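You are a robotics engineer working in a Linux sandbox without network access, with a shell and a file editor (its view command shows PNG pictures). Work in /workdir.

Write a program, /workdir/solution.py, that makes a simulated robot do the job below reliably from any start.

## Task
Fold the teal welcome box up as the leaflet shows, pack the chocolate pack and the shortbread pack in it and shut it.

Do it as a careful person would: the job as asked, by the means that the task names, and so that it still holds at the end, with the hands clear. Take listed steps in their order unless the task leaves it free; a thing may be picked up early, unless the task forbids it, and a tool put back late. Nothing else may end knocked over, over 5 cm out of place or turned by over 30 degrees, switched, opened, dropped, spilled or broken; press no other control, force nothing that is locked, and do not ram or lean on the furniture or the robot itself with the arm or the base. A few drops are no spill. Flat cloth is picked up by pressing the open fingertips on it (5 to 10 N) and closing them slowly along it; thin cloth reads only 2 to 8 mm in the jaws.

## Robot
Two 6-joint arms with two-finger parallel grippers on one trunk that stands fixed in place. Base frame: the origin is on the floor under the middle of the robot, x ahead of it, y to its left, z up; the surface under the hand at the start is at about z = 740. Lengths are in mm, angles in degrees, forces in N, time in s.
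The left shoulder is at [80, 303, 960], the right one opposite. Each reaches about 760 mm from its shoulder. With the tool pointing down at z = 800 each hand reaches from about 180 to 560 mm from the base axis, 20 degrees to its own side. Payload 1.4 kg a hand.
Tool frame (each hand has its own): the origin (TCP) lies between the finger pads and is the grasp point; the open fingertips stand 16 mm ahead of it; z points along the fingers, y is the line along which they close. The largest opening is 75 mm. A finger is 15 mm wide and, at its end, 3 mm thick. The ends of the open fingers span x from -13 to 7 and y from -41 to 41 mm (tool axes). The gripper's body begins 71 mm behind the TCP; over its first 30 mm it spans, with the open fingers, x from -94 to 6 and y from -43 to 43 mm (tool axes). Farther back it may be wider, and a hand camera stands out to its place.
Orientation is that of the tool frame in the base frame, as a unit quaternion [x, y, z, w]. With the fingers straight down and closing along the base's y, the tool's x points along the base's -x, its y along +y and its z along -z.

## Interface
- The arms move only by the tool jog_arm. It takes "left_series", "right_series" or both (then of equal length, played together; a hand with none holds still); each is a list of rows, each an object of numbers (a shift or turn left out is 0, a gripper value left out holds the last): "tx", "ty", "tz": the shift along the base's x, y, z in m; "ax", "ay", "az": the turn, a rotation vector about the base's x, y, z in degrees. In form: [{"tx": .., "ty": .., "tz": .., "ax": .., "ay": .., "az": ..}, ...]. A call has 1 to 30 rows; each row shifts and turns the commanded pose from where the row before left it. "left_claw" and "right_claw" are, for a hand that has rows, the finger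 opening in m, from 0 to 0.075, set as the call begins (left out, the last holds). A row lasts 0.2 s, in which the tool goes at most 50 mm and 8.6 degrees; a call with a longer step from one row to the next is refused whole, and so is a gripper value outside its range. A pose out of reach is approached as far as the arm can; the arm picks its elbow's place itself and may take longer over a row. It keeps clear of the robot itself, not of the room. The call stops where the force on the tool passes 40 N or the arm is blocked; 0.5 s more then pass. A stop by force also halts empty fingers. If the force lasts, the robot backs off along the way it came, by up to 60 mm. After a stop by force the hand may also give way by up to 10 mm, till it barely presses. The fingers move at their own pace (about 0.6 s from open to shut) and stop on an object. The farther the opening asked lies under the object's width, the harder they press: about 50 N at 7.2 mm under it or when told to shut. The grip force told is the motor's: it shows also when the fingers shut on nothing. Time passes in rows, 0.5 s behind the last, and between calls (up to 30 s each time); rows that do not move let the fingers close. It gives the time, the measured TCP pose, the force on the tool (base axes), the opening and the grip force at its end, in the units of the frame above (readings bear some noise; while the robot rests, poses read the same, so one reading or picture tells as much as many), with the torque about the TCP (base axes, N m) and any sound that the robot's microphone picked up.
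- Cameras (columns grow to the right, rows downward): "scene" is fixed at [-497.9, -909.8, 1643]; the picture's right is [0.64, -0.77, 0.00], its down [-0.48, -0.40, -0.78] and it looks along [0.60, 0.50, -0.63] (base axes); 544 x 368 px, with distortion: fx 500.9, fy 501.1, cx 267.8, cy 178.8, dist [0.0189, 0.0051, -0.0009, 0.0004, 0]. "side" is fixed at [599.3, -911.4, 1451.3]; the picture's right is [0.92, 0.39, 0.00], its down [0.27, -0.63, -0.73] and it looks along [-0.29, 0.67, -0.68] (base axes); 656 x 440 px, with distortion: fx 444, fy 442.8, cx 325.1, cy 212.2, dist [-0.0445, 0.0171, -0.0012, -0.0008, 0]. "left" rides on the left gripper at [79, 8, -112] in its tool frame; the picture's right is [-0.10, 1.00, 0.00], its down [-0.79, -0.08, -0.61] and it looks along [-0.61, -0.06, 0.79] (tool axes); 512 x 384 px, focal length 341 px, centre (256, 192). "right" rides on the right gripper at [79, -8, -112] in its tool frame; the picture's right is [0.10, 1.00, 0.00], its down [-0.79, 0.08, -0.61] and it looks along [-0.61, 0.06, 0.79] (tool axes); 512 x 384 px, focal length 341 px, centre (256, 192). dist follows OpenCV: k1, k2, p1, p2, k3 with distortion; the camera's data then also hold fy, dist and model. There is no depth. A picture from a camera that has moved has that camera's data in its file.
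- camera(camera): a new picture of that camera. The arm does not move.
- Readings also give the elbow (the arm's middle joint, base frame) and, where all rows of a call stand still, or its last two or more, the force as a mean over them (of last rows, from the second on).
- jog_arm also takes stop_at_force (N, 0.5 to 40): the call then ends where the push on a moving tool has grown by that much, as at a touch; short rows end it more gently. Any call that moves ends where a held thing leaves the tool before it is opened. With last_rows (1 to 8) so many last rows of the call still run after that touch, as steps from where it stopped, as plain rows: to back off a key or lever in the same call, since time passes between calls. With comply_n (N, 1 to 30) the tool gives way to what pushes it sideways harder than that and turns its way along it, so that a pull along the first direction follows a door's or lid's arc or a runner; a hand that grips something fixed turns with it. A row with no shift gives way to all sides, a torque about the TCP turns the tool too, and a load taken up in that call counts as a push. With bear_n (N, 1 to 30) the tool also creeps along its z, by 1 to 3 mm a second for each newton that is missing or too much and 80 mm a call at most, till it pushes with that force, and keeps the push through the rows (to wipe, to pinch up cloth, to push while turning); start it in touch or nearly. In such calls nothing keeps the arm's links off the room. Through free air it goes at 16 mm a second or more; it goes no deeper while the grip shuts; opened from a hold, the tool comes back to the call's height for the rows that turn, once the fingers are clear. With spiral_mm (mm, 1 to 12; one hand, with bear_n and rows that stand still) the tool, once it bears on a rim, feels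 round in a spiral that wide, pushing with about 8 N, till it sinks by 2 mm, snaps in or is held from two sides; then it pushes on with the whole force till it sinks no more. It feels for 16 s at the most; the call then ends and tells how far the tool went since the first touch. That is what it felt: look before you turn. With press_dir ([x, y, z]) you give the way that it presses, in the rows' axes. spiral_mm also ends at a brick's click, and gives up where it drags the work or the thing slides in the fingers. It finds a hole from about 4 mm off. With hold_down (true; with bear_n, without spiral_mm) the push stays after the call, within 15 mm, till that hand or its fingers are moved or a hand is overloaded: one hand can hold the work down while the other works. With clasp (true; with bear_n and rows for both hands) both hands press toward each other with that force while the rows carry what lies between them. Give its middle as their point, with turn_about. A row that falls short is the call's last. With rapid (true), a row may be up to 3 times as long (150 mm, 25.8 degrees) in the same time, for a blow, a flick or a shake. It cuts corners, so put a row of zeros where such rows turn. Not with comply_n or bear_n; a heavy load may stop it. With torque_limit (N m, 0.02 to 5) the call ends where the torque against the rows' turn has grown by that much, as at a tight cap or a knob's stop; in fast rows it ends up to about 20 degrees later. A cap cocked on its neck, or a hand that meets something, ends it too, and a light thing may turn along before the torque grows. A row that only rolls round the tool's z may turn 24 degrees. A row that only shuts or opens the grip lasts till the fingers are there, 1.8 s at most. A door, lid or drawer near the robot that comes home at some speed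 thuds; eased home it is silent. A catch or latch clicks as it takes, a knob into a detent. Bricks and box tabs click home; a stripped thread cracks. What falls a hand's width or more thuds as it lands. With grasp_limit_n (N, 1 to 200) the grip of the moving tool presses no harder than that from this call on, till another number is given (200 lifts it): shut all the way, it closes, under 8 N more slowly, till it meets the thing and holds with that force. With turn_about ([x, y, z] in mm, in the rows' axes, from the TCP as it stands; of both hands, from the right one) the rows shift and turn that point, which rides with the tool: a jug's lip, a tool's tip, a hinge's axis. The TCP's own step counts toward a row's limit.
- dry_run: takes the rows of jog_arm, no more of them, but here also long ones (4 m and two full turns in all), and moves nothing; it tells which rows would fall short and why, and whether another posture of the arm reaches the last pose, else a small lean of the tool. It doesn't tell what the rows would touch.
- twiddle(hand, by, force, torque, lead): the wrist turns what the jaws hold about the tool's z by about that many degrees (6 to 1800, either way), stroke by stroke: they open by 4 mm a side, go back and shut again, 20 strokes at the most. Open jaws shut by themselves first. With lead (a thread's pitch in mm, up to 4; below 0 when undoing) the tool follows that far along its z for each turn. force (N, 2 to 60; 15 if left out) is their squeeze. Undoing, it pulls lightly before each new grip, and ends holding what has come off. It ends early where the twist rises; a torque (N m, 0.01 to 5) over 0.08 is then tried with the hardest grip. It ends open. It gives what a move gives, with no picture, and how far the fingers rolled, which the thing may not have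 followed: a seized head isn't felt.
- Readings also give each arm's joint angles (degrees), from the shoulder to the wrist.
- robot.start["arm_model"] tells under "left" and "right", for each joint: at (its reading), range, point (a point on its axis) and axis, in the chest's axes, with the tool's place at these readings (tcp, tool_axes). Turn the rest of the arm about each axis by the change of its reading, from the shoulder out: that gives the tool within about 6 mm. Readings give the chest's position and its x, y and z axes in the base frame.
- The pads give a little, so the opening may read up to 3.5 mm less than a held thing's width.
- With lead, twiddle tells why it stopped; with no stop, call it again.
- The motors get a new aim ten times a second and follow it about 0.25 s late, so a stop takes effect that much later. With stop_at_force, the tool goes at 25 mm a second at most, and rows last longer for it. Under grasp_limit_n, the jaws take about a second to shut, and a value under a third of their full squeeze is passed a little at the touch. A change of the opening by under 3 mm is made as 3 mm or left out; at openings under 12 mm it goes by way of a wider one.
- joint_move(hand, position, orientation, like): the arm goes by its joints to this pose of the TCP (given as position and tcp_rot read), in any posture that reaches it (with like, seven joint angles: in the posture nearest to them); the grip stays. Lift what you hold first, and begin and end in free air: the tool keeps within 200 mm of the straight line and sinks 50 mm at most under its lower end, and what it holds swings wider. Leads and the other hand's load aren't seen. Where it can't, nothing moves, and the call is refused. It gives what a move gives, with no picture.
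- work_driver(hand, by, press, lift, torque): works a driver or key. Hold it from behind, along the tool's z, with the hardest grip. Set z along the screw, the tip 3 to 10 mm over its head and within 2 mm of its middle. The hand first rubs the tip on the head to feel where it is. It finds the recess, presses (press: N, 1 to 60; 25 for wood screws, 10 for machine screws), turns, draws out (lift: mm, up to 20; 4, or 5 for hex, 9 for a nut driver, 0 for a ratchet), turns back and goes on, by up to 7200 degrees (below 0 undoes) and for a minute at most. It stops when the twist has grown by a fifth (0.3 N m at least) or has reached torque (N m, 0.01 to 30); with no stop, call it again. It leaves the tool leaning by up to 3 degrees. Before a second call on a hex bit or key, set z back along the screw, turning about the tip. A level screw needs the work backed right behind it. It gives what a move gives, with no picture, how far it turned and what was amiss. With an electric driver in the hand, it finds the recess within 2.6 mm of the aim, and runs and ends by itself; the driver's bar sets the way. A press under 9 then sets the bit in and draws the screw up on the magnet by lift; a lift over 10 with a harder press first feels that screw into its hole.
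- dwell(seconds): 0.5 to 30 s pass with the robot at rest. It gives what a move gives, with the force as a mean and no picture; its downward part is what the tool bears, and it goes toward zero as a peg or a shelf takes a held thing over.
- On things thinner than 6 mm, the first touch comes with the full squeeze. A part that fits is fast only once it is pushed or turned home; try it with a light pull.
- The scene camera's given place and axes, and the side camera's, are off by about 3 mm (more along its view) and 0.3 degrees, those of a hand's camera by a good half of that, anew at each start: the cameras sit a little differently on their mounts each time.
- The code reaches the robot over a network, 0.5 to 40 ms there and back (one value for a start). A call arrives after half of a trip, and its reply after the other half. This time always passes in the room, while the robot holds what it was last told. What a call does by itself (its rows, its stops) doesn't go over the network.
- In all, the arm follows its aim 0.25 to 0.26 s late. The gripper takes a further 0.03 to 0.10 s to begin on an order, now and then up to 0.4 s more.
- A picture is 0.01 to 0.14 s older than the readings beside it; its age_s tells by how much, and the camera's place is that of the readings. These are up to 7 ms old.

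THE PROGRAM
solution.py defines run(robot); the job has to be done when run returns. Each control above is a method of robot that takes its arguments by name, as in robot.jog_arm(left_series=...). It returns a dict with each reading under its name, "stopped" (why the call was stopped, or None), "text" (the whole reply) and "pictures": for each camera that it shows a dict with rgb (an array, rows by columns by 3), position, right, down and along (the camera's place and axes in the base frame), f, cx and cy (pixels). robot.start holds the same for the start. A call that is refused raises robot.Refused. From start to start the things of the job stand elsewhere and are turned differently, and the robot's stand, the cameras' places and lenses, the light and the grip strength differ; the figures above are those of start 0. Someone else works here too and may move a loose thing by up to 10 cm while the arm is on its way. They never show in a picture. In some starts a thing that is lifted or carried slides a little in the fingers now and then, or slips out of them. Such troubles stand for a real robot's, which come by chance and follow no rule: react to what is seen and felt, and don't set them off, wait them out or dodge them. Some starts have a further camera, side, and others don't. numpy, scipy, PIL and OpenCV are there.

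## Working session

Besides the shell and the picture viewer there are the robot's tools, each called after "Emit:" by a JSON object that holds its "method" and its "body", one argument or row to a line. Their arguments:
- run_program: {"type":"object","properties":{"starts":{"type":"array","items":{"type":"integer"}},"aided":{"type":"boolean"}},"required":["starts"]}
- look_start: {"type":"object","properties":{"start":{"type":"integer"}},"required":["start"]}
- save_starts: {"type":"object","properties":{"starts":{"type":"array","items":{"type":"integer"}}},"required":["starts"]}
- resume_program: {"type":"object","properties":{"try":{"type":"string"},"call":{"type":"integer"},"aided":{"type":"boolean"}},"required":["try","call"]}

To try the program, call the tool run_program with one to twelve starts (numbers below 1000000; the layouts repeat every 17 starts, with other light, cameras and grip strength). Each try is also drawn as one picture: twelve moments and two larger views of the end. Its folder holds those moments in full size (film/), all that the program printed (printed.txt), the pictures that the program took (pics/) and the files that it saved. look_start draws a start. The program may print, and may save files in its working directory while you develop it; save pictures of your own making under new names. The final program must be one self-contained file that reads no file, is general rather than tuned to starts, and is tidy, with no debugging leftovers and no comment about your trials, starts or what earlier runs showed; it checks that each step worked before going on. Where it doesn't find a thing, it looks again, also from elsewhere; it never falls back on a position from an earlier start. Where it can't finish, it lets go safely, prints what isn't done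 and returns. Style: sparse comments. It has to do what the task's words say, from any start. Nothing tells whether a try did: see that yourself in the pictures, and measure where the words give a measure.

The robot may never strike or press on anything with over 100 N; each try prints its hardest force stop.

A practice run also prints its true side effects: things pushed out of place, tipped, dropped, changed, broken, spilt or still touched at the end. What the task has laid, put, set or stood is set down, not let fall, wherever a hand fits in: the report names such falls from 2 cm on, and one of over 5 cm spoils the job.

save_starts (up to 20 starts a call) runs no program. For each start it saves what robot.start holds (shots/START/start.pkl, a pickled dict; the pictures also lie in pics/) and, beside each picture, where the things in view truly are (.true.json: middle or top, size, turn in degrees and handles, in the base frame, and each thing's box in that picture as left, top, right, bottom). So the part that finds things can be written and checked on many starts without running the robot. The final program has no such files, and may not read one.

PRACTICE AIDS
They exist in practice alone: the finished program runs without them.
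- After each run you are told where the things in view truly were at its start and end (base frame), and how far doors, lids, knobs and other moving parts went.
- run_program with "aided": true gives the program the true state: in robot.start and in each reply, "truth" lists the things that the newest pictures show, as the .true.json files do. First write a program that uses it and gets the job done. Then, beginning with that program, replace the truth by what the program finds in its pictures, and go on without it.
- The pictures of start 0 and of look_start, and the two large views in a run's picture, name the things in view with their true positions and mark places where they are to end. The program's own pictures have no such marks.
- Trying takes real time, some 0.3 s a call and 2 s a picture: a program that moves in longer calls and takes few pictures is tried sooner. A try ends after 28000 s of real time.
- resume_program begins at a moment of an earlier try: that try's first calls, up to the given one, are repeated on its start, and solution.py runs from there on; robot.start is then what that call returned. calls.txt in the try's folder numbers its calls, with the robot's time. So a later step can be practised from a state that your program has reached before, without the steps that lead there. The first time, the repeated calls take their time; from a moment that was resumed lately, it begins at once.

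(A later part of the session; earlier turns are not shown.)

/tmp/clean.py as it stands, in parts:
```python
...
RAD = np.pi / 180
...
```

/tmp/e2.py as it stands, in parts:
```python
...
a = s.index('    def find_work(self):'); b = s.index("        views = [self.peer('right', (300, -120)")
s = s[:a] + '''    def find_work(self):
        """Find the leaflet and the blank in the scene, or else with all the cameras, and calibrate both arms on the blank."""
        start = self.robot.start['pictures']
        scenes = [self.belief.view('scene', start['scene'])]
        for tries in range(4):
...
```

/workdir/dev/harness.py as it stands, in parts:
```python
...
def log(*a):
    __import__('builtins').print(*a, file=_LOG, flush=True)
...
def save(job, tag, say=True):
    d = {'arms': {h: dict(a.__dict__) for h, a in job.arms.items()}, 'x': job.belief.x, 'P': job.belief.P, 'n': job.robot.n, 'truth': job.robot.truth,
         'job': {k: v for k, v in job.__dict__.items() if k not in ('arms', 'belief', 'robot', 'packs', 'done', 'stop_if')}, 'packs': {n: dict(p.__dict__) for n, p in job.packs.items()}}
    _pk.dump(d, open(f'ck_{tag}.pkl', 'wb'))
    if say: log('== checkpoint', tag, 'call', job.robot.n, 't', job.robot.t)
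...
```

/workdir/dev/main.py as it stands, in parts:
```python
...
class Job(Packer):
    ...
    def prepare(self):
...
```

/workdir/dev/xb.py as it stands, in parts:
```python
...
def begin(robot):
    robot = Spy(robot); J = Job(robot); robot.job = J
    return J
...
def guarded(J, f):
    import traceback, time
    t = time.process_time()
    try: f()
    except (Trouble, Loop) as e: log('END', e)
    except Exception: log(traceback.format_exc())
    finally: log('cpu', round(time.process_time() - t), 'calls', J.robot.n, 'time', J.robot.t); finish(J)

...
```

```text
truly, at the end (base frame, mm): teal welcome box middle [397.0, 2.0, 741.0], turned -171.0 degrees; chocolate pack middle [435.0, 0.0, 752.0], turned -82.0 degrees; teal welcome box inside top [398.0, 0.0, 743.0], turned -171.0 degrees; shortbread pack middle [362.0, -5.0, 753.0], turned 100.0 degrees; teal welcome box wall top middle [385.0, 80.0, 791.0], turned to 87.9 degrees (shut 90.0, open 0.0); teal welcome box front wall middle [384.0, 83.0, 766.0], turned to 89.4 degrees (shut 90.0, open 0.0); teal welcome box right back ear middle [347.0, -85.0, 766.0], turned to 90.3 degrees (shut 90.0, open 0.0); teal welcome box right front ear middle [323.0, 69.0, 766.0], turned to 89.6 degrees (shut 90.0, open 0.0); teal welcome box inner wall middle [385.0, 76.0, 767.0], turned to 91.3 degrees (shut 90.0, open 0.0); teal welcome box lid flap middle [386.0, 72.0, 764.0], turned to 85.5 degrees (shut 90.0, open 0.0); teal welcome box left front ear middle [446.0, 89.0, 766.0], turned to 89.6 degrees (shut 90.0, open 0.0); teal welcome box back wall middle [411.0, -79.0, 766.0], turned to 88.2 degrees (shut 90.0, open 0.0); teal welcome box left back ear middle [473.0, -65.0, 766.0], turned to 89.5 degrees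 (shut 90.0, open 0.0); teal welcome box right lid wing middle [311.0, -16.0, 768.0], turned to 87.9 degrees (shut 90.0, open 0.0); teal welcome box right side middle [307.0, -13.0, 766.0], turned to 89.6 degrees (shut 90.0, open 0.0)
truly, parts that move: teal welcome box right side turns from 90 (shut) to 0 (open) degrees: 0 at the start, 0 to 134.4 on the way, 89.6 at the end; teal welcome box right back ear turns from 90 (shut) to 0 (open) degrees: 0 at the start, -0.7 to 142.5 on the way, 90.3 at the end; teal welcome box right front ear turns from 90 (shut) to 0 (open) degrees: -0 at the start, -0.6 to 141.2 on the way, 89.6 at the end; teal welcome box back wall turns from 90 (shut) to 0 (open) degrees: -0 at the start, -1.8 to 90.5 on the way, 88.2 at the end; teal welcome box front wall turns from 90 (shut) to 0 (open) degrees: -0 at the start, -1.6 to 90.8 on the way, 89.4 at the end; teal welcome box right lid wing turns from 90 (shut) to 0 (open) degrees: 0 at the start, 0 to 148.1 on the way, 87.9 at the end; teal welcome box wall top turns from 90 (shut) to 0 (open) degrees: -0 at the start, -0.2 to 91.6 on the way, 87.9 at the end; teal welcome box inner wall turns from 90 (shut) to 0 (open) degrees: 0 at the start, -0.4 to 123.8 on the way, 91.3 at the end
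carry the shortbread pack
carry the chocolate pack
trouble: the chocolate pack was missed
carry the chocolate pack
bend the side-
bend the side-
take hold of the side-
move the box
bend the side+
take hold of the side+
bend the side+
move the box
turn the front ear+
turn the front ear+
turn the front ear-
turn the back ear+
turn the back ear-
bend the top
raise the front
move the box
roll the inner wall in
move the box
roll the tray over
take hold of the flap
press the inner wall down
move the box
turn the wing+
move the box
turn the wing-
lay the lid down
move the box
bend the wing-
bend the wing+
bend the wing+
bend the wing+
take hold of the flap
press the inner wall down
move the box
carry the chocolate pack
carry the shortbread pack
move the box
shut the lid
The box is folded, packed and shut.

start 6814: the program ran to its end; ended at 2085 s after 1055 calls; force stops 0; side effects: none; picture: runs/100_start6814/film.png
truly, at the start (base frame, mm): teal welcome box middle [410.0, -302.0, 741.0], turned 161.0 degrees; chocolate pack middle [430.0, 10.0, 749.0], turned -146.0 degrees; teal welcome box inside top [410.0, -303.0, 743.0], turned 161.0 degrees; shortbread pack middle [392.0, 146.0, 750.0], turned -55.0 degrees; teal welcome box lid flap middle [313.0, -589.0, 741.0], turned to 0.0 degrees (shut 90.0, open 0.0); teal welcome box right lid wing middle [242.0, -467.0, 741.0], turned to 0.0 degrees (shut 90.0, open 0.0); teal welcome box lid middle [344.0, -498.0, 741.0], turned to 0.0 degrees (shut 90.0, open 0.0); teal welcome box left lid wing middle [443.0, -535.0, 741.0], turned to 0.0 degrees (shut 90.0, open 0.0); teal welcome box back wall middle [376.0, -402.0, 741.0], turned to -0.0 degrees (shut 90.0, open 0.0); teal welcome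 box right back ear middle [267.0, -365.0, 741.0], turned to 0.0 degrees (shut 90.0, open 0.0); teal welcome box left back ear middle [486.0, -439.0, 741.0], turned to 0.0 degrees (shut 90.0, open 0.0); teal welcome box right side middle [300.0, -264.0, 741.0], turned to 0.0 degrees (shut 90.0, open 0.0); teal welcome box left side middle [520.0, -339.0, 741.0], turned to 0.0 degrees (shut 90.0, open 0.0)
truly, at the end (base frame, mm): teal welcome box middle [400.0, 11.0, 741.0], turned -171.0 degrees; chocolate pack middle [436.0, 10.0, 752.0], turned 100.0 degrees; teal welcome box inside top [400.0, 10.0, 743.0], turned -171.0 degrees; shortbread pack middle [364.0, 1.0, 753.0], turned -80.0 degrees; teal welcome box wall top middle [387.0, 89.0, 791.0], turned to 87.8 degrees (shut 90.0, open 0.0); teal welcome box right back ear middle [349.0, -76.0, 766.0], turned to 89.7 degrees (shut 90.0, open 0.0); teal welcome box front wall middle [387.0, 92.0, 766.0], turned to 89.4 degrees (shut 90.0, open 0.0); teal welcome box right front ear middle [326.0, 79.0, 766.0], turned to 89.6 degrees (shut 90.0, open 0.0); teal welcome box inner wall middle [388.0, 85.0, 767.0], turned to 91.8 degrees (shut 90.0, open 0.0); teal welcome box lid flap middle [388.0, 81.0, 764.0], turned to 84.3 degrees (shut 90.0, open 0.0); teal welcome box left front ear middle [449.0, 99.0, 766.0], turned to 89.6 degrees (shut 90.0, open 0.0); teal welcome box back wall middle [413.0, -70.0, 766.0], turned to 87.6 degrees (shut 90.0, open 0.0); leaflet middle [699.0, -333.0, 873.0], turned -86.0 degrees; teal welcome box right lid wing middle [314.0, -8.0, 768.0], turned to 88.4 degrees (shut 90.0, open 0.0); teal welcome box left back ear middle [476.0, -55.0, 766.0], turned to 89.6 degrees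 (shut 90.0, open 0.0); teal welcome box right side middle [309.0, -4.0, 766.0], turned to 89.7 degrees (shut 90.0, open 0.0)
truly, parts that move: teal welcome box lid flap turns from 90 (shut) to 0 (open) degrees: 0 at the start, -1 to 108.4 on the way, 84.3 at the end; teal welcome box right lid wing turns from 90 (shut) to 0 (open) degrees: 0 at the start, 0 to 149.7 on the way, 88.4 at the end; teal welcome box lid turns from 90 (shut) to 0 (open) degrees: 0 at the start, -8.7 to 94.9 on the way, 94.9 at the end; teal welcome box left lid wing turns from 90 (shut) to 0 (open) degrees: 0 at the start, 0 to 156.5 on the way, 91.9 at the end; teal welcome box back wall turns from 90 (shut) to 0 (open) degrees: -0 at the start, -1.4 to 90.5 on the way, 87.6 at the end; teal welcome box right back ear turns from 90 (shut) to 0 (open) degrees: 0 at the start, 0 to 143.7 on the way, 89.7 at the end; teal welcome box left back ear turns from 90 (shut) to 0 (open) degrees: 0 at the start, -6.5 to 141.3 on the way, 89.6 at the end; teal welcome box right side turns from 90 (shut) to 0 (open) degrees: 0 at the start, 0 to 127 on the way, 89.7 at the end
carry the shortbread pack
carry the chocolate pack
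bend the side-
bend the side-
bend the side-
bend the side-
take hold of the side-
move the box
bend the side+
bend the side+
bend the side+
take hold of the side+
move the box
turn the front ear+
turn the front ear-
turn the back ear+
turn the back ear-
bend the top
bend the top
raise the front
move the box
roll the inner wall in
move the box
roll the tray over
take hold of the flap
press the inner wall down
move the box
turn the wing+
move the box
turn the wing-
lay the lid down
move the box
bend the wing-
bend the wing+
bend the wing+
move the box
take hold of the flap
press the inner wall down
carry the chocolate pack
carry the shortbread pack
move the box
shut the lid
The box is folded, packed and shut.

start 6815: the program ran to its end; ended at 2032 s after 1005 calls; force stops 0; side effects: none; picture: runs/100_start6815/film.png
truly, at the start (base frame, mm): teal welcome box middle [398.0, -181.0, 741.0], turned -164.0 degrees; chocolate pack middle [500.0, 55.0, 749.0], turned -134.0 degrees; teal welcome box inside top [399.0, -182.0, 743.0], turned -164.0 degrees; shortbread pack middle [298.0, 82.0, 750.0], turned -49.0 degrees; teal welcome box right side middle [287.0, -212.0, 741.0], turned to 0.0 degrees (shut 90.0, open 0.0); teal welcome box right back ear middle [315.0, -314.0, 741.0], turned to 0.0 degrees (shut 90.0, open 0.0); teal welcome box right front ear middle [258.0, -108.0, 741.0], turned to -0.0 degrees (shut 90.0, open 0.0); teal welcome box front wall middle [370.0, -78.0, 741.0], turned to -0.0 degrees (shut 90.0, open 0.0); teal welcome box back wall middle [427.0, -283.0, 741.0], turned to -0.0 degrees (shut 90.0, open 0.0); teal welcome box wall top middle [363.0, -51.0, 741.0], turned to -0.0 degrees (shut 90.0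, open 0.0); teal welcome box inner wall middle [355.0, -25.0, 741.0], turned to 0.0 degrees (shut 90.0, open 0.0); teal welcome box left side middle [510.0, -150.0, 741.0], turned to 0.0 degrees (shut 90.0, open 0.0); teal welcome box left back ear middle [539.0, -251.0, 741.0], turned to 0.0 degrees (shut 90.0, open 0.0); teal welcome box left front ear middle [481.0, -46.0, 741.0], turned to -0.0 degrees (shut 90.0, open 0.0); teal welcome box right lid wing middle [353.0, -412.0, 741.0], turned to 0.0 degrees (shut 90.0, open 0.0); teal welcome box lid middle [454.0, -380.0, 741.0], turned to 0.0 degrees (shut 90.0, open 0.0)
truly, at the end (base frame, mm): teal welcome box middle [401.0, 8.0, 741.0], turned -171.0 degrees; chocolate pack middle [437.0, 11.0, 752.0], turned -82.0 degrees; teal welcome box inside top [402.0, 6.0, 743.0], turned -171.0 degrees; shortbread pack middle [366.0, -4.0, 753.0], turned -82.0 degrees; teal welcome box wall top middle [389.0, 86.0, 791.0], turned to 87.4 degrees (shut 90.0, open 0.0); teal welcome box front wall middle [389.0, 89.0, 766.0], turned to 89.4 degrees (shut 90.0, open 0.0); teal welcome box right front ear middle [328.0, 76.0, 766.0], turned to 89.6 degrees (shut 90.0, open 0.0); teal welcome box inner wall middle [390.0, 82.0, 767.0], turned to 91.7 degrees (shut 90.0, open 0.0); teal welcome box right back ear middle [350.0, -79.0, 766.0], turned to 89.4 degrees (shut 90.0, open 0.0); teal welcome box lid flap middle [391.0, 77.0, 764.0], turned to 85.1 degrees (shut 90.0, open 0.0); teal welcome box left front ear middle [451.0, 95.0, 766.0], turned to 89.6 degrees (shut 90.0, open 0.0); teal welcome box back wall middle [414.0, -74.0, 766.0], turned to 87.7 degrees (shut 90.0, open 0.0); teal welcome box left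 back ear middle [477.0, -60.0, 766.0], turned to 89.4 degrees (shut 90.0, open 0.0)
truly, parts that move: teal welcome box right side turns from 90 (shut) to 0 (open) degrees: 0 at the start, 0 to 127.1 on the way, 89.6 at the end; teal welcome box right back ear turns from 90 (shut) to 0 (open) degrees: 0 at the start, -0.7 to 141.5 on the way, 89.4 at the end; teal welcome box right front ear turns from 90 (shut) to 0 (open) degrees: -0 at the start, -0 to 141.4 on the way, 89.6 at the end; teal welcome box front wall turns from 90 (shut) to 0 (open) degrees: -0 at the start, -2.5 to 93.7 on the way, 89.4 at the end; teal welcome box back wall turns from 90 (shut) to 0 (open) degrees: -0 at the start, -1.9 to 90.5 on the way, 87.7 at the end; teal welcome box wall top turns from 90 (shut) to 0 (open) degrees: -0 at the start, -0.2 to 92.3 on the way, 87.4 at the end; teal welcome box inner wall turns from 90 (shut) to 0 (open) degrees: 0 at the start, 0 to 129.3 on the way, 91.7 at the end; teal welcome box left side turns from 90 (shut) to 0 (open) degrees: 0 at the start, 0 to 128.9 on the way, 89.6 at the end
carry the shortbread pack
carry the chocolate pack
bend the side-
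bend the side-
bend the side-
bend the side-
take hold of the side-
bend the side+
take hold of the side+
move the box
turn the front ear+
turn the front ear+
turn the front ear-
turn the front ear-
turn the back ear+
move the box
turn the back ear-
move the box
bend the top
bend the top
raise the front
move the box
roll the inner wall in
move the box
roll the tray over
take hold of the flap
press the inner wall down
move the box
turn the wing+
move the box
turn the wing-
lay the lid down
move the box
bend the wing-
bend the wing+
move the box
take hold of the flap
press the inner wall down
carry the chocolate pack
carry the shortbread pack
move the box
shut the lid
The box is folded, packed and shut.
```

View /workdir/runs/100_start6803/film.png

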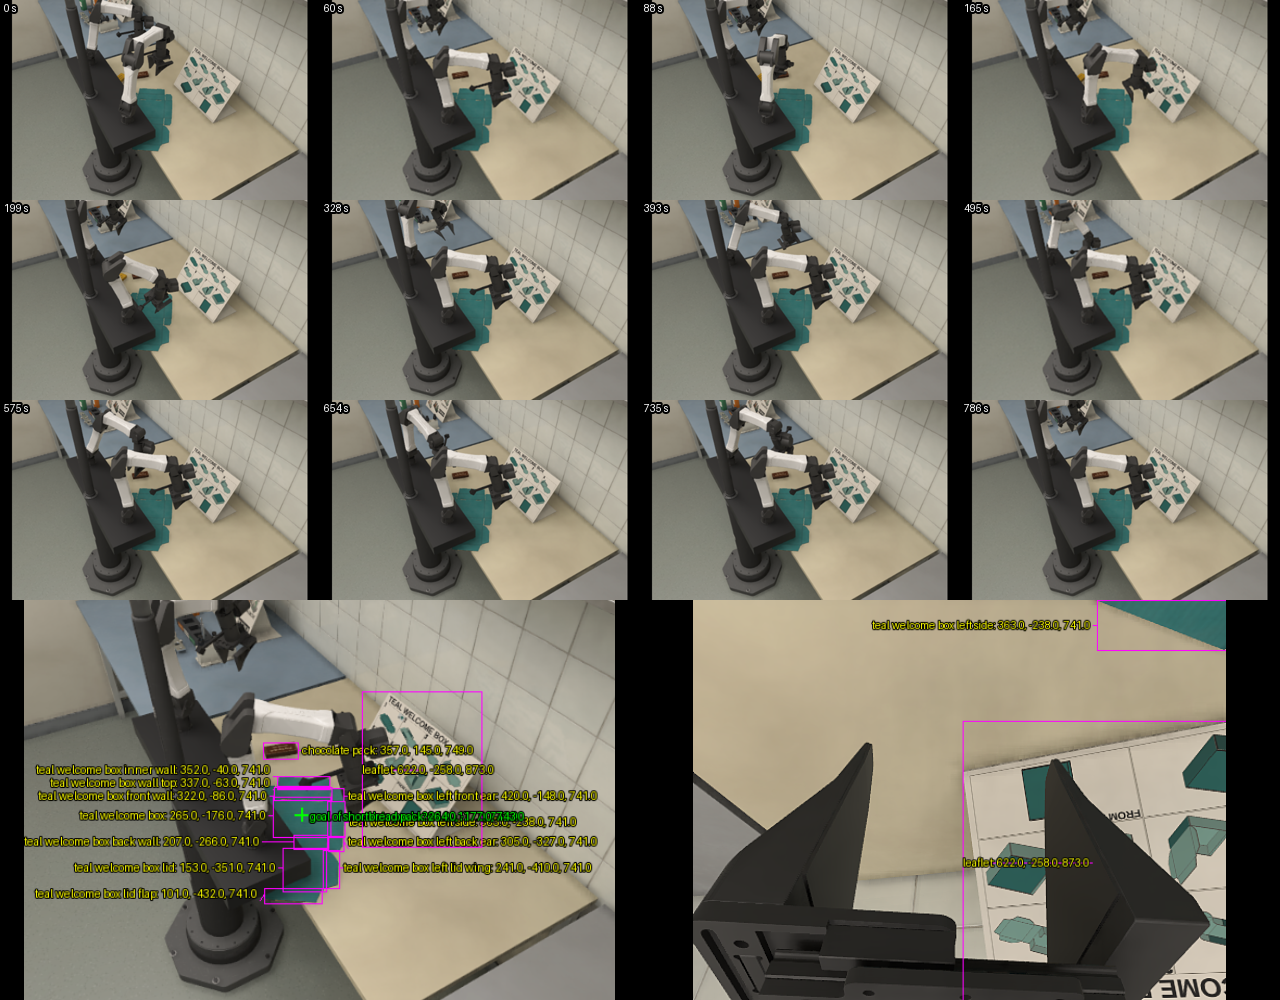

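View /workdir/runs/100_start6809/film.png

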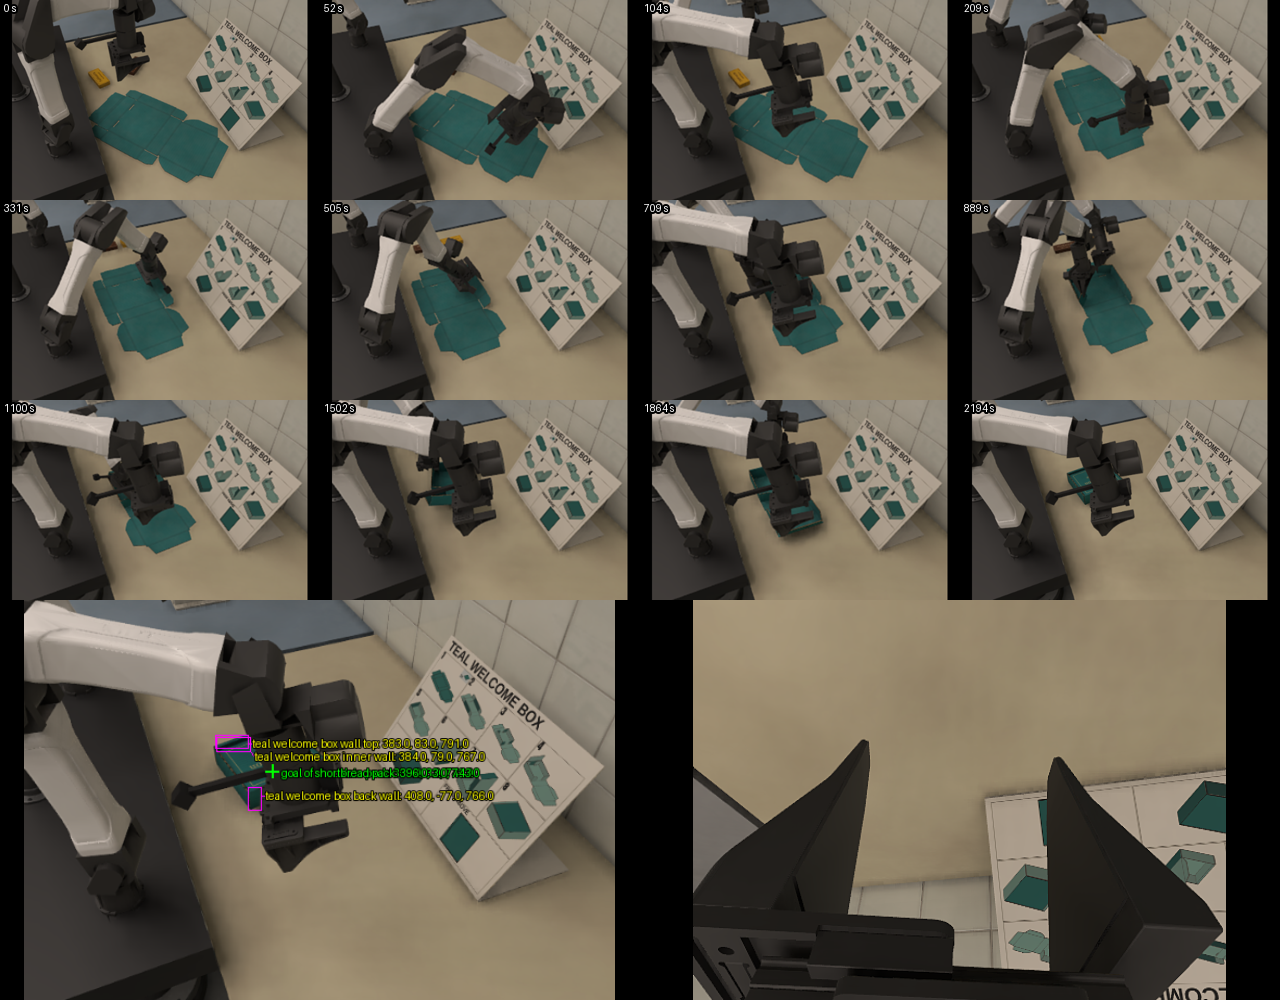

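```bash
cd /workdir; ls runs/100_start6803/pics | grep png | head -40 | tr '\n' ' '; grep -h " rim " runs/09[5-9]*/log.txt /dev/null | awk '{print $3,$4,$5,$6,$8,$9}' | sort | uniq -c | sort -k2 | head -70; sed -n 1,40p runs/099_start5103/log.txt | cut -c1-170
```

```text
000_left.png 000_right.png 000_scene.png 000_side.png 004_scene.png 007_left.png 009_left.png 012_left.png 014_left.png 017_left.png 020_left.png 022_left.png 023_scene.png 025_left.png 026_scene.png 028_left.png 029_scene.png 031_left.png 032_scene.png 034_left.png 035_scene.png 037_left.png 042_right.png 044_right.png 047_right.png 048_scene.png 050_right.png 051_scene.png 053_right.png 054_scene.png 057_right.png 058_scene.png 060_right.png 061_scene.png 063_right.png 064_scene.png 067_right.png 068_scene.png 070_right.png 071_scene.png       1 [144. 356.] T 335,-311  
      1 [160. 464.] T 265,-176  
      1 [164. 360.] T 410,-302  
      1 [168. 412.] T 456,-232  
      1 [168. 522.] T 308,-10  
      1 [170. 476.] T 354,-43  
      1 [172. 412.] T 398,-181  
      1 [176. 468.] T 341,-203  
      1 [176. 522.] T 308,-10  
      1 [216. 356.] T 413,-302  
      1 [216. 364.] T 413,-302  
      1 [216. 412.] T 403,-239  
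      1 [220. 424.] T 403,-239  
      1 [220. 542.] T 432,-23  
      1 [220. 556.] T 432,-22  
      1 [264. 408.] T 427,-196  
      1 [264. 452.] T 427,-183  
      1 [264. 456.] T 427,-183  
      1 [264. 464.] T 455,-233  
      1 [268. 464.] T 464,-208  
      1 [268. 552.] T 496,-5  
      1 [268. 556.] T 496,-5  
      1 [272. 508.] T 451,-62  
      1 [276. 516.] T 451,-62  
4 found  [ 527.  -261.     0.1] 0.7 [ 264.  -172.     2.6] 0.52 T 265,-176 y147 
look 6 left 0.78 [ 263.2 -176.8] 147.8 err  | T 265,-176 y147 
look 8 left 0.64 [ 263.2 -176.8] 147.8 err  | T 265,-176 y147 
look 10 left 0.9 [ 263.1 -176.4] 147.8 err  | T 265,-176 y147 
look 12 left 0.77 [ 261.2 -174.2] 147.6 err  | T 265,-176 y147 
look 14 left 0.97 [ 261.8 -174.5] 147.9 err  | T 265,-176 y147 
look 16 left 0.96 [ 263.1 -173.4] 148.1 err  | T 265,-176 y147 
look 18 left 0.89 [ 263.8 -174. ] 148.1 err  | T 265,-176 y147 
look 21 right 0.77 [ 259.4 -175.1] 147.7 err  | T 265,-176 y147 
look 23 right 1.0 [ 257.8 -175.4] 147.5 err  | T 265,-176 y147 
look 25 right 0.77 [ 257.8 -175.1] 147.4 err  | T 265,-176 y147 
look 27 right 0.85 [ 257.1 -175.5] 147.4 err  | T 265,-176 y147 
look 29 right 1.0 [ 257.1 -175.5] 147.4 err  | T 265,-176 y147 
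look 31 right 1.0 [ 257.1 -175.5] 147.4 err  | T 265,-176 y147 
look 32 scene 0.9 [ 259.6 -172.5] 147.5 err  | T 265,-176 y147 
41 rim  [160. 464.] T 265,-176 y147 
41 sight  chocolate 0.99 err [-2.  4.  0.] 0 true [357.0, 145.0, 749.0] y165 t0 T 265,-176 y147 
41 sight  shortbread 0.59 err [-6.  3.  0.] 0 true [207.0, 174.0, 750.0] y28 t0 T 265,-176 y147 
43 sight  shortbread 0.91 err [-4.  6.  0.] 0 true [207.0, 174.0, 750.0] y28 t0 T 265,-176 y147 
== checkpoint cal call 43 t 96.0
45 sight  shortbread 0.82 err [-5.  5.  0.] -1 true [207.0, 174.0, 750.0] y28 t0 T 265,-176 y147 
47 sight  shortbread 0.91 err [-4.  6.  0.] -0 true [207.0, 174.0, 750.0] y28 t0 T 265,-176 y147 
47 carry  shortbread ('left', -1, 30, 28, 0) 0.16 T 265,-176 y147 
52 took tip [ 228.3 -284.9    7.8] w 50.8 23.7 T 265,-176 y147 
59 carried tip [ 190.1 -354.2    7.7] w 51.1 24.6 0.02158856469429793 T 265,-176 y147 
63 sight  shortbread 0.99 err [-2.  6.  0.] -0 true [275.0, 213.0, 750.0] y28 t0 T 265,-176 y147 
65 sight  shortbread 0.99 err [-3.  6.  0.] -0 true [275.0, 213.0, 750.0] y28 t0 T 265,-176 y147 
65 TROUBLE  the shortbread pack is out of reach T 265,-176 y147 
look 72 left 0.75 [ 258.3 -173.5] 147.5 err  | T 265,-176 y147 
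look 74 left 0.58 [ 258.3 -173.5] 147.5 err  | T 265,-176 y147 
look 76 left 0.86 [ 259.7 -172.8] 147.4 err  | T 265,-176 y147 
78 sight  shortbread 0.82 err [ 8. 13.  0.] 0 true [275.0, 213.0, 750.0] y28 t0 T 265,-176 y147 
80 sight  shortbread 0.99 err [-3.  7.  0.] 0 true [275.0, 213.0, 750.0] y28 t0 T 265,-176 y147 
80 carry  shortbread ('left', -1, 10, 28, 1) 0.03 T 265,-176 y147 
85 took tip [ 191.1 -358.5    4.4] w 51.1 24.8 T 265,-176 y147 
94 carried tip [ 172.  -486.7    3.8] w 51.1 24.2 -0.6450226159629437 T 265,-176 y147 
98 sight  shortbread 0.97 err [-3.  7.  0.] -0 true [356.0, 324.0, 750.0] y1 t0 T 265,-176 y147 
100 sight  chocolate 0.99 err [-5.  6.  0.] 0 true [357.0, 145.0, 749.0] y165 t0 T 265,-176 y147 
100 carry  chocolate ('left', -1, 0, 0, 0) 1 T 265,-176 y147 
106 took tip [ 100.6 -321.4    3.6] w 49.7 27.7 T 265,-176 y147 
```

```bash
cd /workdir; ls runs/100_start6803/pics | grep png | sed -n 41,110p | tr '\n' ' '; python3 - <<'E'
import cv2,glob,numpy as np,os
fs=[f for f in sorted(glob.glob('/workdir/runs/100_start6803/pics/*.png')) if ('left' in f or 'right' in f) and not os.path.basename(f).startswith('000')]
ims=[]
for f in fs[:48]:
    im=cv2.resize(cv2.imread(f),(208,156)); cv2.putText(im,os.path.basename(f)[:-4],(2,12),0,0.42,(0,0,255),1); ims.append(im)
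cv2.imwrite('/tmp/m1.png',np.vstack([np.hstack(ims[k:k+8]) for k in range(0,48,8)]))
E
cat dev/build.sh; cat dev/x21.py | head -30; sed -n 1,80p dev/harness.py | cut -c1-170
```

```text
073_right.png 074_scene.png 076_right.png 077_scene.png 079_left.png 081_right.png 082_scene.png 083_side.png 087_left.png 089_left.png 091_left.png 094_left.png 096_left.png 099_left.png 101_left.png 103_left.png 107_right.png 109_right.png 112_right.png 113_scene.png 115_right.png 116_scene.png 118_right.png 119_scene.png 121_right.png 122_scene.png 124_right.png 125_scene.png 128_right.png 129_scene.png 131_right.png 132_scene.png 134_right.png 135_scene.png 137_right.png 140_left.png 143_left.png 145_left.png 147_left.png 149_left.png 153_left.png 154_scene.png 157_left.png 159_left.png 162_left.png 167_left.png 170_left.png 176_left.png 180_left.png 182_left.png 186_left.png 187_scene.png 190_left.png 192_left.png 193_scene.png 195_left.png 198_left.png 199_scene.png 201_left.png 206_left.png 209_left.png 211_left.png 213_left.png 215_left.png 221_left.png 223_left.png 225_left.png 227_left.png 229_left.png 231_left.png #!/bin/bash
# usage: build.sh files...
cd /workdir/dev
cat kin.py arm.py box.py see.py table.py plan.py job.py folds.py ears.py front.py lid.py shut.py packs.py main.py "$@" | grep -vE '^from (kin|arm|box|see|job|plan|folds|ears|front|lid|packs|shut|table|main) import \*' > ../solution.py
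python3 -m py_compile ../solution.py && rm -rf ../__pycache__
def run(robot):
    J = begin(robot)
    def f():
        J.prepare(); save(J, 'cal'); J.finish(); J.withdraw()
    guarded(J, f)


import pickle as _pk, copy as _cp, os as _os
np.set_printoptions(precision=1, suppress=True, linewidth=200)
_LOG = open('log.txt', 'w'); MOCK = bool(_os.environ.get('MOCK'))
def log(*a):
    __import__('builtins').print(*a, file=_LOG, flush=True)
class Spy:
    def __init__(self, robot, n=0):
        self._r, self.n, self.start, self.Refused = robot, n, robot.start, robot.Refused
        self.truth, self.trace, self.job, self.t, self.loud, self.said = {}, [], None, 0, 0, {}
        self.note(robot.start)
    def note(self, r):
        for t in r.get('truth') or []:
            self.truth[t['name'].replace('teal welcome ', '')] = t
    def __getattr__(self, name):
        f = getattr(self._r, name)
        def call(**k):
            r = f(**k); self.n += 1; self.note(r); self.t = r.get('time', self.t)
            extra = [l for l in r['text'].split('\n') if l and not l.startswith(('stops so far', 'time', 'left_', 'right_', 'chest', 'right joints', 'left joints', 'taken
            if extra:
                self.loud = getattr(self, 'loud', 0) + 1 if 'out of reach' in extra[0] else 0
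                if self.loud < 4: log('   !', self.n, name, ' | '.join(extra).replace('out of reach, approached as far as the arm can', 'short')[:260])
            self.trace.append((self.n, name, k, {a: b for a, b in r.items() if a != 'pictures'}, {h: (a.cmd, a.push.copy(), a.synced) for h, a in self.job.arms.items()} i
            return r
        return call
    SHORT = {'right side': 'side+', 'left side': 'side-', 'right front ear': 'front ear+', 'left front ear': 'front ear-', 'right back ear': 'back ear+', 'left back ear':
    def angles(self):
        return {s: self.truth['box ' + n]['now'] for n, s in self.SHORT.items() if 'box ' + n in self.truth}
    def pack_error(self, name, pack):
        t = self.truth.get(name + ' pack')
        if not t or not pack: return '-'
        return f"err {(pack.centre - t['centre']).round(0)} {(pack.yaw / RAD - t['yaw'] + 90) % 180 - 90:.0f} true {t['centre']} y{t['yaw']:.0f} t{t['tilt']}"
    def tell(self):
        b = self.truth.get('box')
        if not b: return ''
        return f"T {b['centre'][0]:.0f},{b['centre'][1]:.0f} y{b['yaw']:.0f} " + (f"z{b['centre'][2]:.0f} t{b['tilt']} " if b['tilt'] or b['centre'][2] > 743 else '') + s
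    def news(self):
        out = {k: v for k, v in self.angles().items() if abs(v - self.said.get(k, 0)) > 1.6}; self.said.update(out)
        return ' '.join(f"{k.replace('ront ','').replace('ack ','')}={v:.0f}" for k, v in out.items())
def save(job, tag, say=True):
    d = {'arms': {h: dict(a.__dict__) for h, a in job.arms.items()}, 'x': job.belief.x, 'P': job.belief.P, 'n': job.robot.n, 'truth': job.robot.truth,
         'job': {k: v for k, v in job.__dict__.items() if k not in ('arms', 'belief', 'robot', 'packs', 'done', 'stop_if')}, 'packs': {n: dict(p.__dict__) for n, p in job
    _pk.dump(d, open(f'ck_{tag}.pkl', 'wb'))
    if say: log('== checkpoint', tag, 'call', job.robot.n, 't', job.robot.t)
def load(cls, robot, path):
    d = _pk.load(open(path, 'rb')); job = cls.__new__(cls); job.__dict__.update(d['job'])
    job.robot = Spy(robot, d['n']); job.robot.truth = {**d['truth'], **job.robot.truth}; job.robot.job = job; job.arms = {}
    for h, a in d['arms'].items():
        job.arms[h] = Arm.__new__(Arm); job.arms[h].__dict__.update({k: v for k, v in a.items() if not hasattr(Arm, k)})
    job.packs = {}
    for n, p in d.get('packs', {}).items(): job.packs[n] = Pack.__new__(Pack); job.packs[n].__dict__.update(p)
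    job.holder = None; job.pressings = getattr(job, 'pressings', 0); job.creased = getattr(job, 'creased', set()); job.squeezes = getattr(job, 'squeezes', 0); job.rim = g
    if MOCK: robot.adopt(job)
    return job
def finish(job):
    _pk.dump(job.robot.trace, open('trace.pkl', 'wb'))

_look = Cell.look
def _logged_look(self, name, *sweep):
    if MOCK: return 1
    pic = self.picture(name)
    _pk.dump((name, pic, {h: dict(a.__dict__) for h, a in self.arms.items()}, self.belief.x.copy(), self.belief.P.copy(), dict(self.robot.truth)), open(f'v{self.robot.n:0
    share = self.belief.update(name, pic, *sweep)
    log('look', self.robot.n, name, round(share, 2), self.belief.place[:2], round(self.belief.place[2] / RAD, 1), 'err', ' '.join(f"{k.replace('ront ','').replace('ack ',
    return share
Cell.look = _logged_look
def snap(self, name):
    if MOCK: return
    pic = self.picture(name)
    _pk.dump((name, pic, {h: dict(a.__dict__) for h, a in self.arms.items()}, self.belief.x.copy(), self.belief.P.copy(), dict(self.robot.truth)), open(f'v{self.robot.n:0
Cell.snap = snap
```

View /tmp/m1.png

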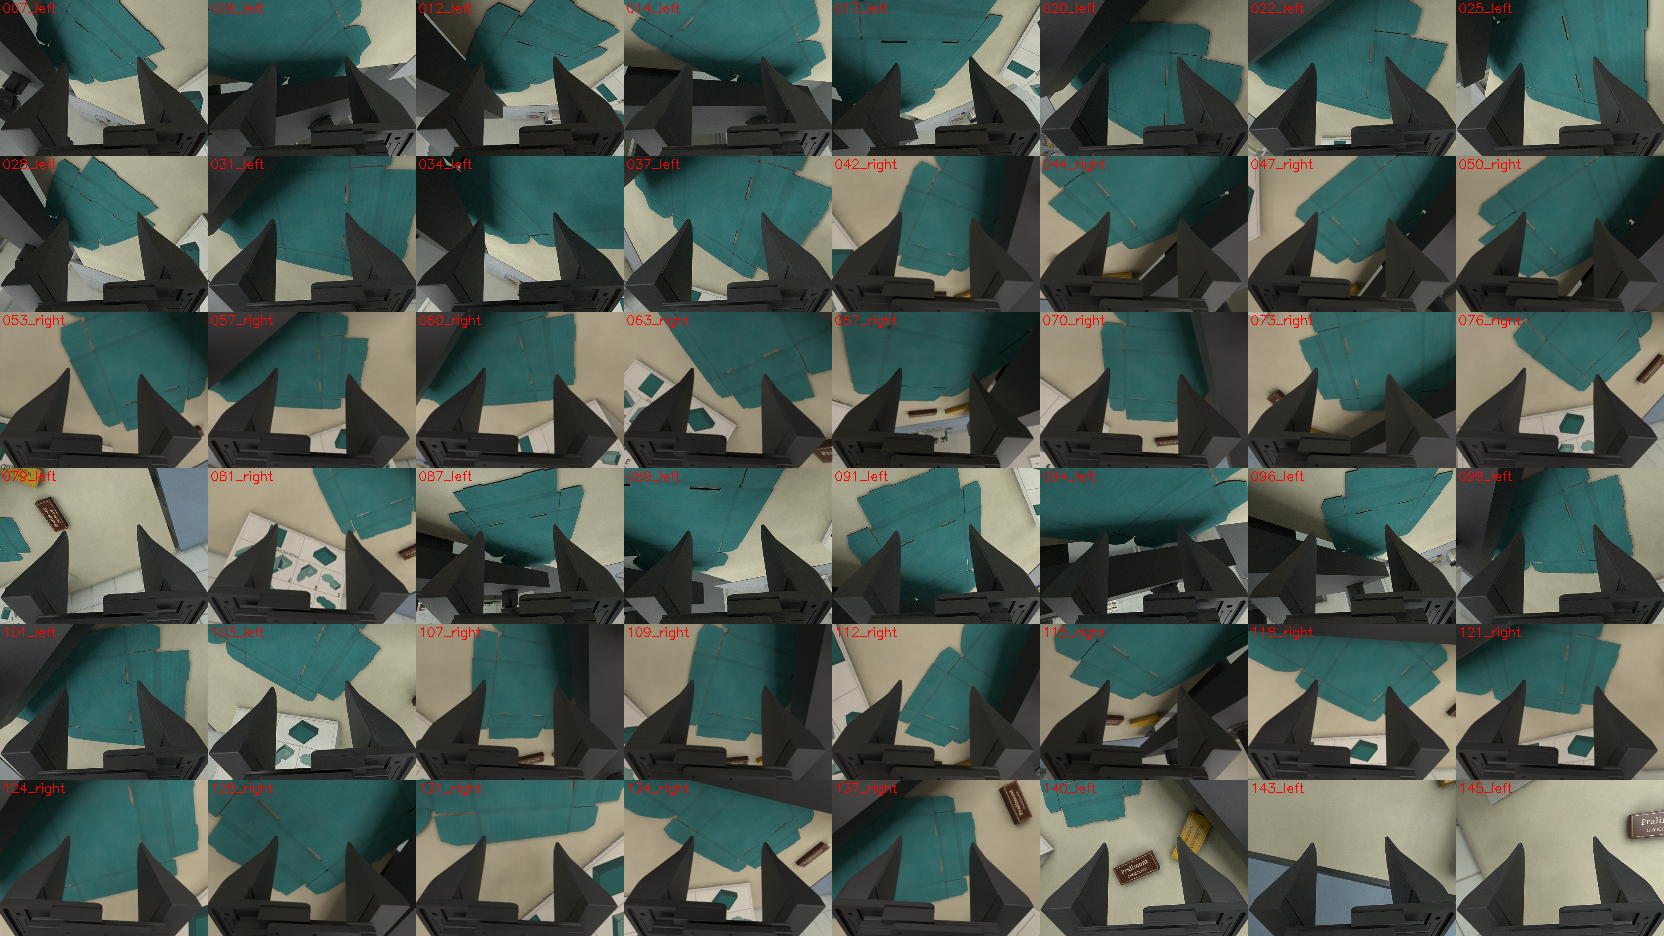

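```bash
cd /workdir/dev; cat xb.py | cut -c1-200 | head -70; cat > x23.py <<'E'
def run(robot):
    J = begin(robot)
    rim0 = find_rim
    def rim1(views):
        _pk.dump([dict(v.__dict__) for v in views], open('rimviews.pkl', 'wb'))
        return rim0(views)
    globals()['find_rim'] = rim1
    def f():
        J.prepare(); save(J, 'cal'); log('fixtures', J.fixtures.min(0), J.fixtures.max(0), 'rim', J.rim)
        log('cal', {h: np.r_[a.cal[:6] / RAD, a.cal[6:9]] for h, a in J.arms.items()})
    guarded(J, f)
E
./build.sh harness.py xb.py x23.py; grep -n "PLATFORM" *.py | cut -c1-170
```

```text
def _note(self, tag, P=None, *more):
    s = ''
    if not tag: return
    if hasattr(P, 'foot'):
        A = self.arms[P.hand]; t = P.tips(A) - P.origin
        s = f"in {t[0] @ P.out:.1f} {t[0][2]:.1f} out {t[1] @ P.out:.1f} {t[1][2]:.1f} w {A.width} g {A.grip} F {A.force[2]:.0f}"
    elif isinstance(P, str):
        A = self.arms[P]; p, R = A.pose(); s = f'tip {self.in_box(p + 16 * R[:, 2])} w {A.width}'
    log(self.robot.n, tag, s, *more, self.robot.tell())
Cell.note = _note
def tell_angles(J, guess={}):
    for n, a in (guess if MOCK else J.robot.angles()).items(): J.belief.expect(n, a, 1.5)
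_check = Cell.check
def _told_check(J, hand, name, spread=10.0):
    if MOCK: J.survey(hand); return J.belief.angle(name)
    n = J.robot.n; _check(J, hand, name, spread)
    log('   seen', name, round(J.belief.angle(name)), 'true', round(J.robot.angles().get(name, -99)), 'in', J.robot.n - n)
    return J.belief.angle(name)
Cell.check = _told_check
def begin(robot):
    robot = Spy(robot); J = Job(robot); robot.job = J
    return J
def resume(robot, path):
    J = load(Job, robot, '/workdir/runs/' + path)
    for a in J.arms.values():
        if not MOCK and a.hand + '_position' in robot.start: a.read(robot.start)
    return J
def guarded(J, f):
    import traceback, time
    t = time.process_time()
    try: f()
    except (Trouble, Loop) as e: log('END', e)
    except Exception: log(traceback.format_exc())
    finally: log('cpu', round(time.process_time() - t), 'calls', J.robot.n, 'time', J.robot.t); finish(J)

def _wrap(cls):
    init = cls.__init__
    def new(self, *a, **k):
        init(self, *a, **k)
        self.options = tuple(round(v, 2) if isinstance(v, float) else v for v in a if isinstance(v, (int, float, str)))
    cls.__init__ = new
for _c in (Hold, Pinch, Grip, Prop, Scoop, Roll, Lay, Pin, Shut, Carry, Rake): _wrap(_c)
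class Loop(Exception): pass
def _repeats(J, panel):
    d = J.__dict__.setdefault('done', {}); d[panel] = d.get(panel, 0) + 1
    if d[panel] > 18: log('LOOP', panel); raise Loop
    if getattr(J, 'stop_if', None) and J.stop_if(): raise Loop
Job.repeats = _repeats
print = lambda *a: None
plan.py:56:        return min(box_distance(local[local[:, 0] < 8] @ R.T + p, PLATFORM) - 43,
plan.py:57:                   box_distance(local[local[:, 0] >= 8] @ R.T + p, PLATFORM) - 29)
plan.py:88:                   box_distance(cloud, PLATFORM) - 12, self.guarded(q, width) + 15, box_distance(cloud, MAST), box_distance(spine, MAST) - 42)
see.py:74:            self.fill(self.hidden, PLATFORM, hull=True)
see.py:77:PLATFORM = cuboid((-130, -420, 850), (125, 420, 900))
```

Emit:
{"method": "run_program", "body": {
  "starts": [6803],
  "aided": true
}}

```text
start 6803: the program ran to its end; ended at 214 s after 124 calls; force stops 0; side effects: none; picture: runs/101_start6803/film.png
truly, at the start (base frame, mm): teal welcome box middle [265.0, -176.0, 741.0], turned 147.0 degrees; chocolate pack middle [357.0, 145.0, 749.0], turned 165.0 degrees; teal welcome box inside top [264.0, -177.0, 743.0], turned 147.0 degrees; shortbread pack middle [207.0, 174.0, 750.0], turned 28.0 degrees; teal welcome box front wall middle [322.0, -86.0, 741.0], turned to -0.0 degrees (shut 90.0, open 0.0); teal welcome box left side middle [363.0, -238.0, 741.0], turned to 0.0 degrees (shut 90.0, open 0.0); teal welcome box wall top middle [337.0, -63.0, 741.0], turned to -0.0 degrees (shut 90.0, open 0.0); teal welcome box left front ear middle [420.0, -148.0, 741.0], turned to -0.0 degrees (shut 90.0, open 0.0); teal welcome box inner wall middle [352.0, -40.0, 741.0], turned to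 -0.0 degrees (shut 90.0, open 0.0); teal welcome box right front ear middle [225.0, -23.0, 741.0], turned to -0.0 degrees (shut 90.0, open 0.0); teal welcome box right side middle [167.0, -113.0, 741.0], turned to 0.0 degrees (shut 90.0, open 0.0); teal welcome box back wall middle [207.0, -266.0, 741.0], turned to -0.0 degrees (shut 90.0, open 0.0); teal welcome box left back ear middle [305.0, -327.0, 741.0], turned to 0.0 degrees (shut 90.0, open 0.0); teal welcome box lid middle [153.0, -351.0, 741.0], turned to -0.0 degrees (shut 90.0, open 0.0); teal welcome box left lid wing middle [241.0, -410.0, 741.0], turned to 0.0 degrees (shut 90.0, open 0.0); leaflet middle [622.0, -258.0, 873.0], turned -88.0 degrees
truly, at the end (base frame, mm): teal welcome box middle [265.0, -176.0, 741.0], turned 147.0 degrees; chocolate pack middle [357.0, 145.0, 749.0], turned 165.0 degrees; teal welcome box inside top [264.0, -177.0, 743.0], turned 147.0 degrees; shortbread pack middle [207.0, 174.0, 750.0], turned 28.0 degrees; teal welcome box right front ear middle [225.0, -23.0, 741.0], turned to -0.0 degrees (shut 90.0, open 0.0); teal welcome box left lid wing middle [241.0, -410.0, 741.0], turned to 0.0 degrees (shut 90.0, open 0.0); teal welcome box left back ear middle [305.0, -327.0, 741.0], turned to 0.0 degrees (shut 90.0, open 0.0); teal welcome box lid middle [153.0, -351.0, 741.0], turned to -0.0 degrees (shut 90.0, open 0.0); teal welcome box back wall middle [207.0, -266.0, 741.0], turned to -0.0 degrees (shut 90.0, open 0.0); teal welcome box inner wall middle [352.0, -40.0, 741.0], turned to -0.0 degrees (shut 90.0, open 0.0); teal welcome box left side middle [363.0, -238.0, 741.0], turned to 0.0 degrees (shut 90.0, open 0.0); teal welcome box wall top middle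 [337.0, -63.0, 741.0], turned to -0.0 degrees (shut 90.0, open 0.0); teal welcome box lid flap middle [101.0, -432.0, 741.0], turned to 0.0 degrees (shut 90.0, open 0.0); teal welcome box front wall middle [322.0, -86.0, 741.0], turned to -0.0 degrees (shut 90.0, open 0.0); teal welcome box right side middle [167.0, -113.0, 741.0], turned to 0.0 degrees (shut 90.0, open 0.0); teal welcome box left front ear middle [420.0, -148.0, 741.0], turned to -0.0 degrees (shut 90.0, open 0.0)
truly, parts that move: teal welcome box front wall turns from 90 (shut) to 0 (open) degrees: -0 at the start, -0 to -0 on the way, -0 at the end; teal welcome box left side turns from 90 (shut) to 0 (open) degrees: 0 at the start, 0 to 0 on the way, 0 at the end; teal welcome box wall top turns from 90 (shut) to 0 (open) degrees: -0 at the start, -0 to -0 on the way, -0 at the end; teal welcome box left front ear turns from 90 (shut) to 0 (open) degrees: -0 at the start, -0 to -0 on the way, -0 at the end; teal welcome box inner wall turns from 90 (shut) to 0 (open) degrees: -0 at the start, -0 to -0 on the way, -0 at the end; teal welcome box right front ear turns from 90 (shut) to 0 (open) degrees: -0 at the start, -0 to -0 on the way, -0 at the end; teal welcome box right side turns from 90 (shut) to 0 (open) degrees: 0 at the start, 0 to 0 on the way, 0 at the end; teal welcome box back wall turns from 90 (shut) to 0 (open) degrees: -0 at the start, -0 to -0 on the way, -0 at the end
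```

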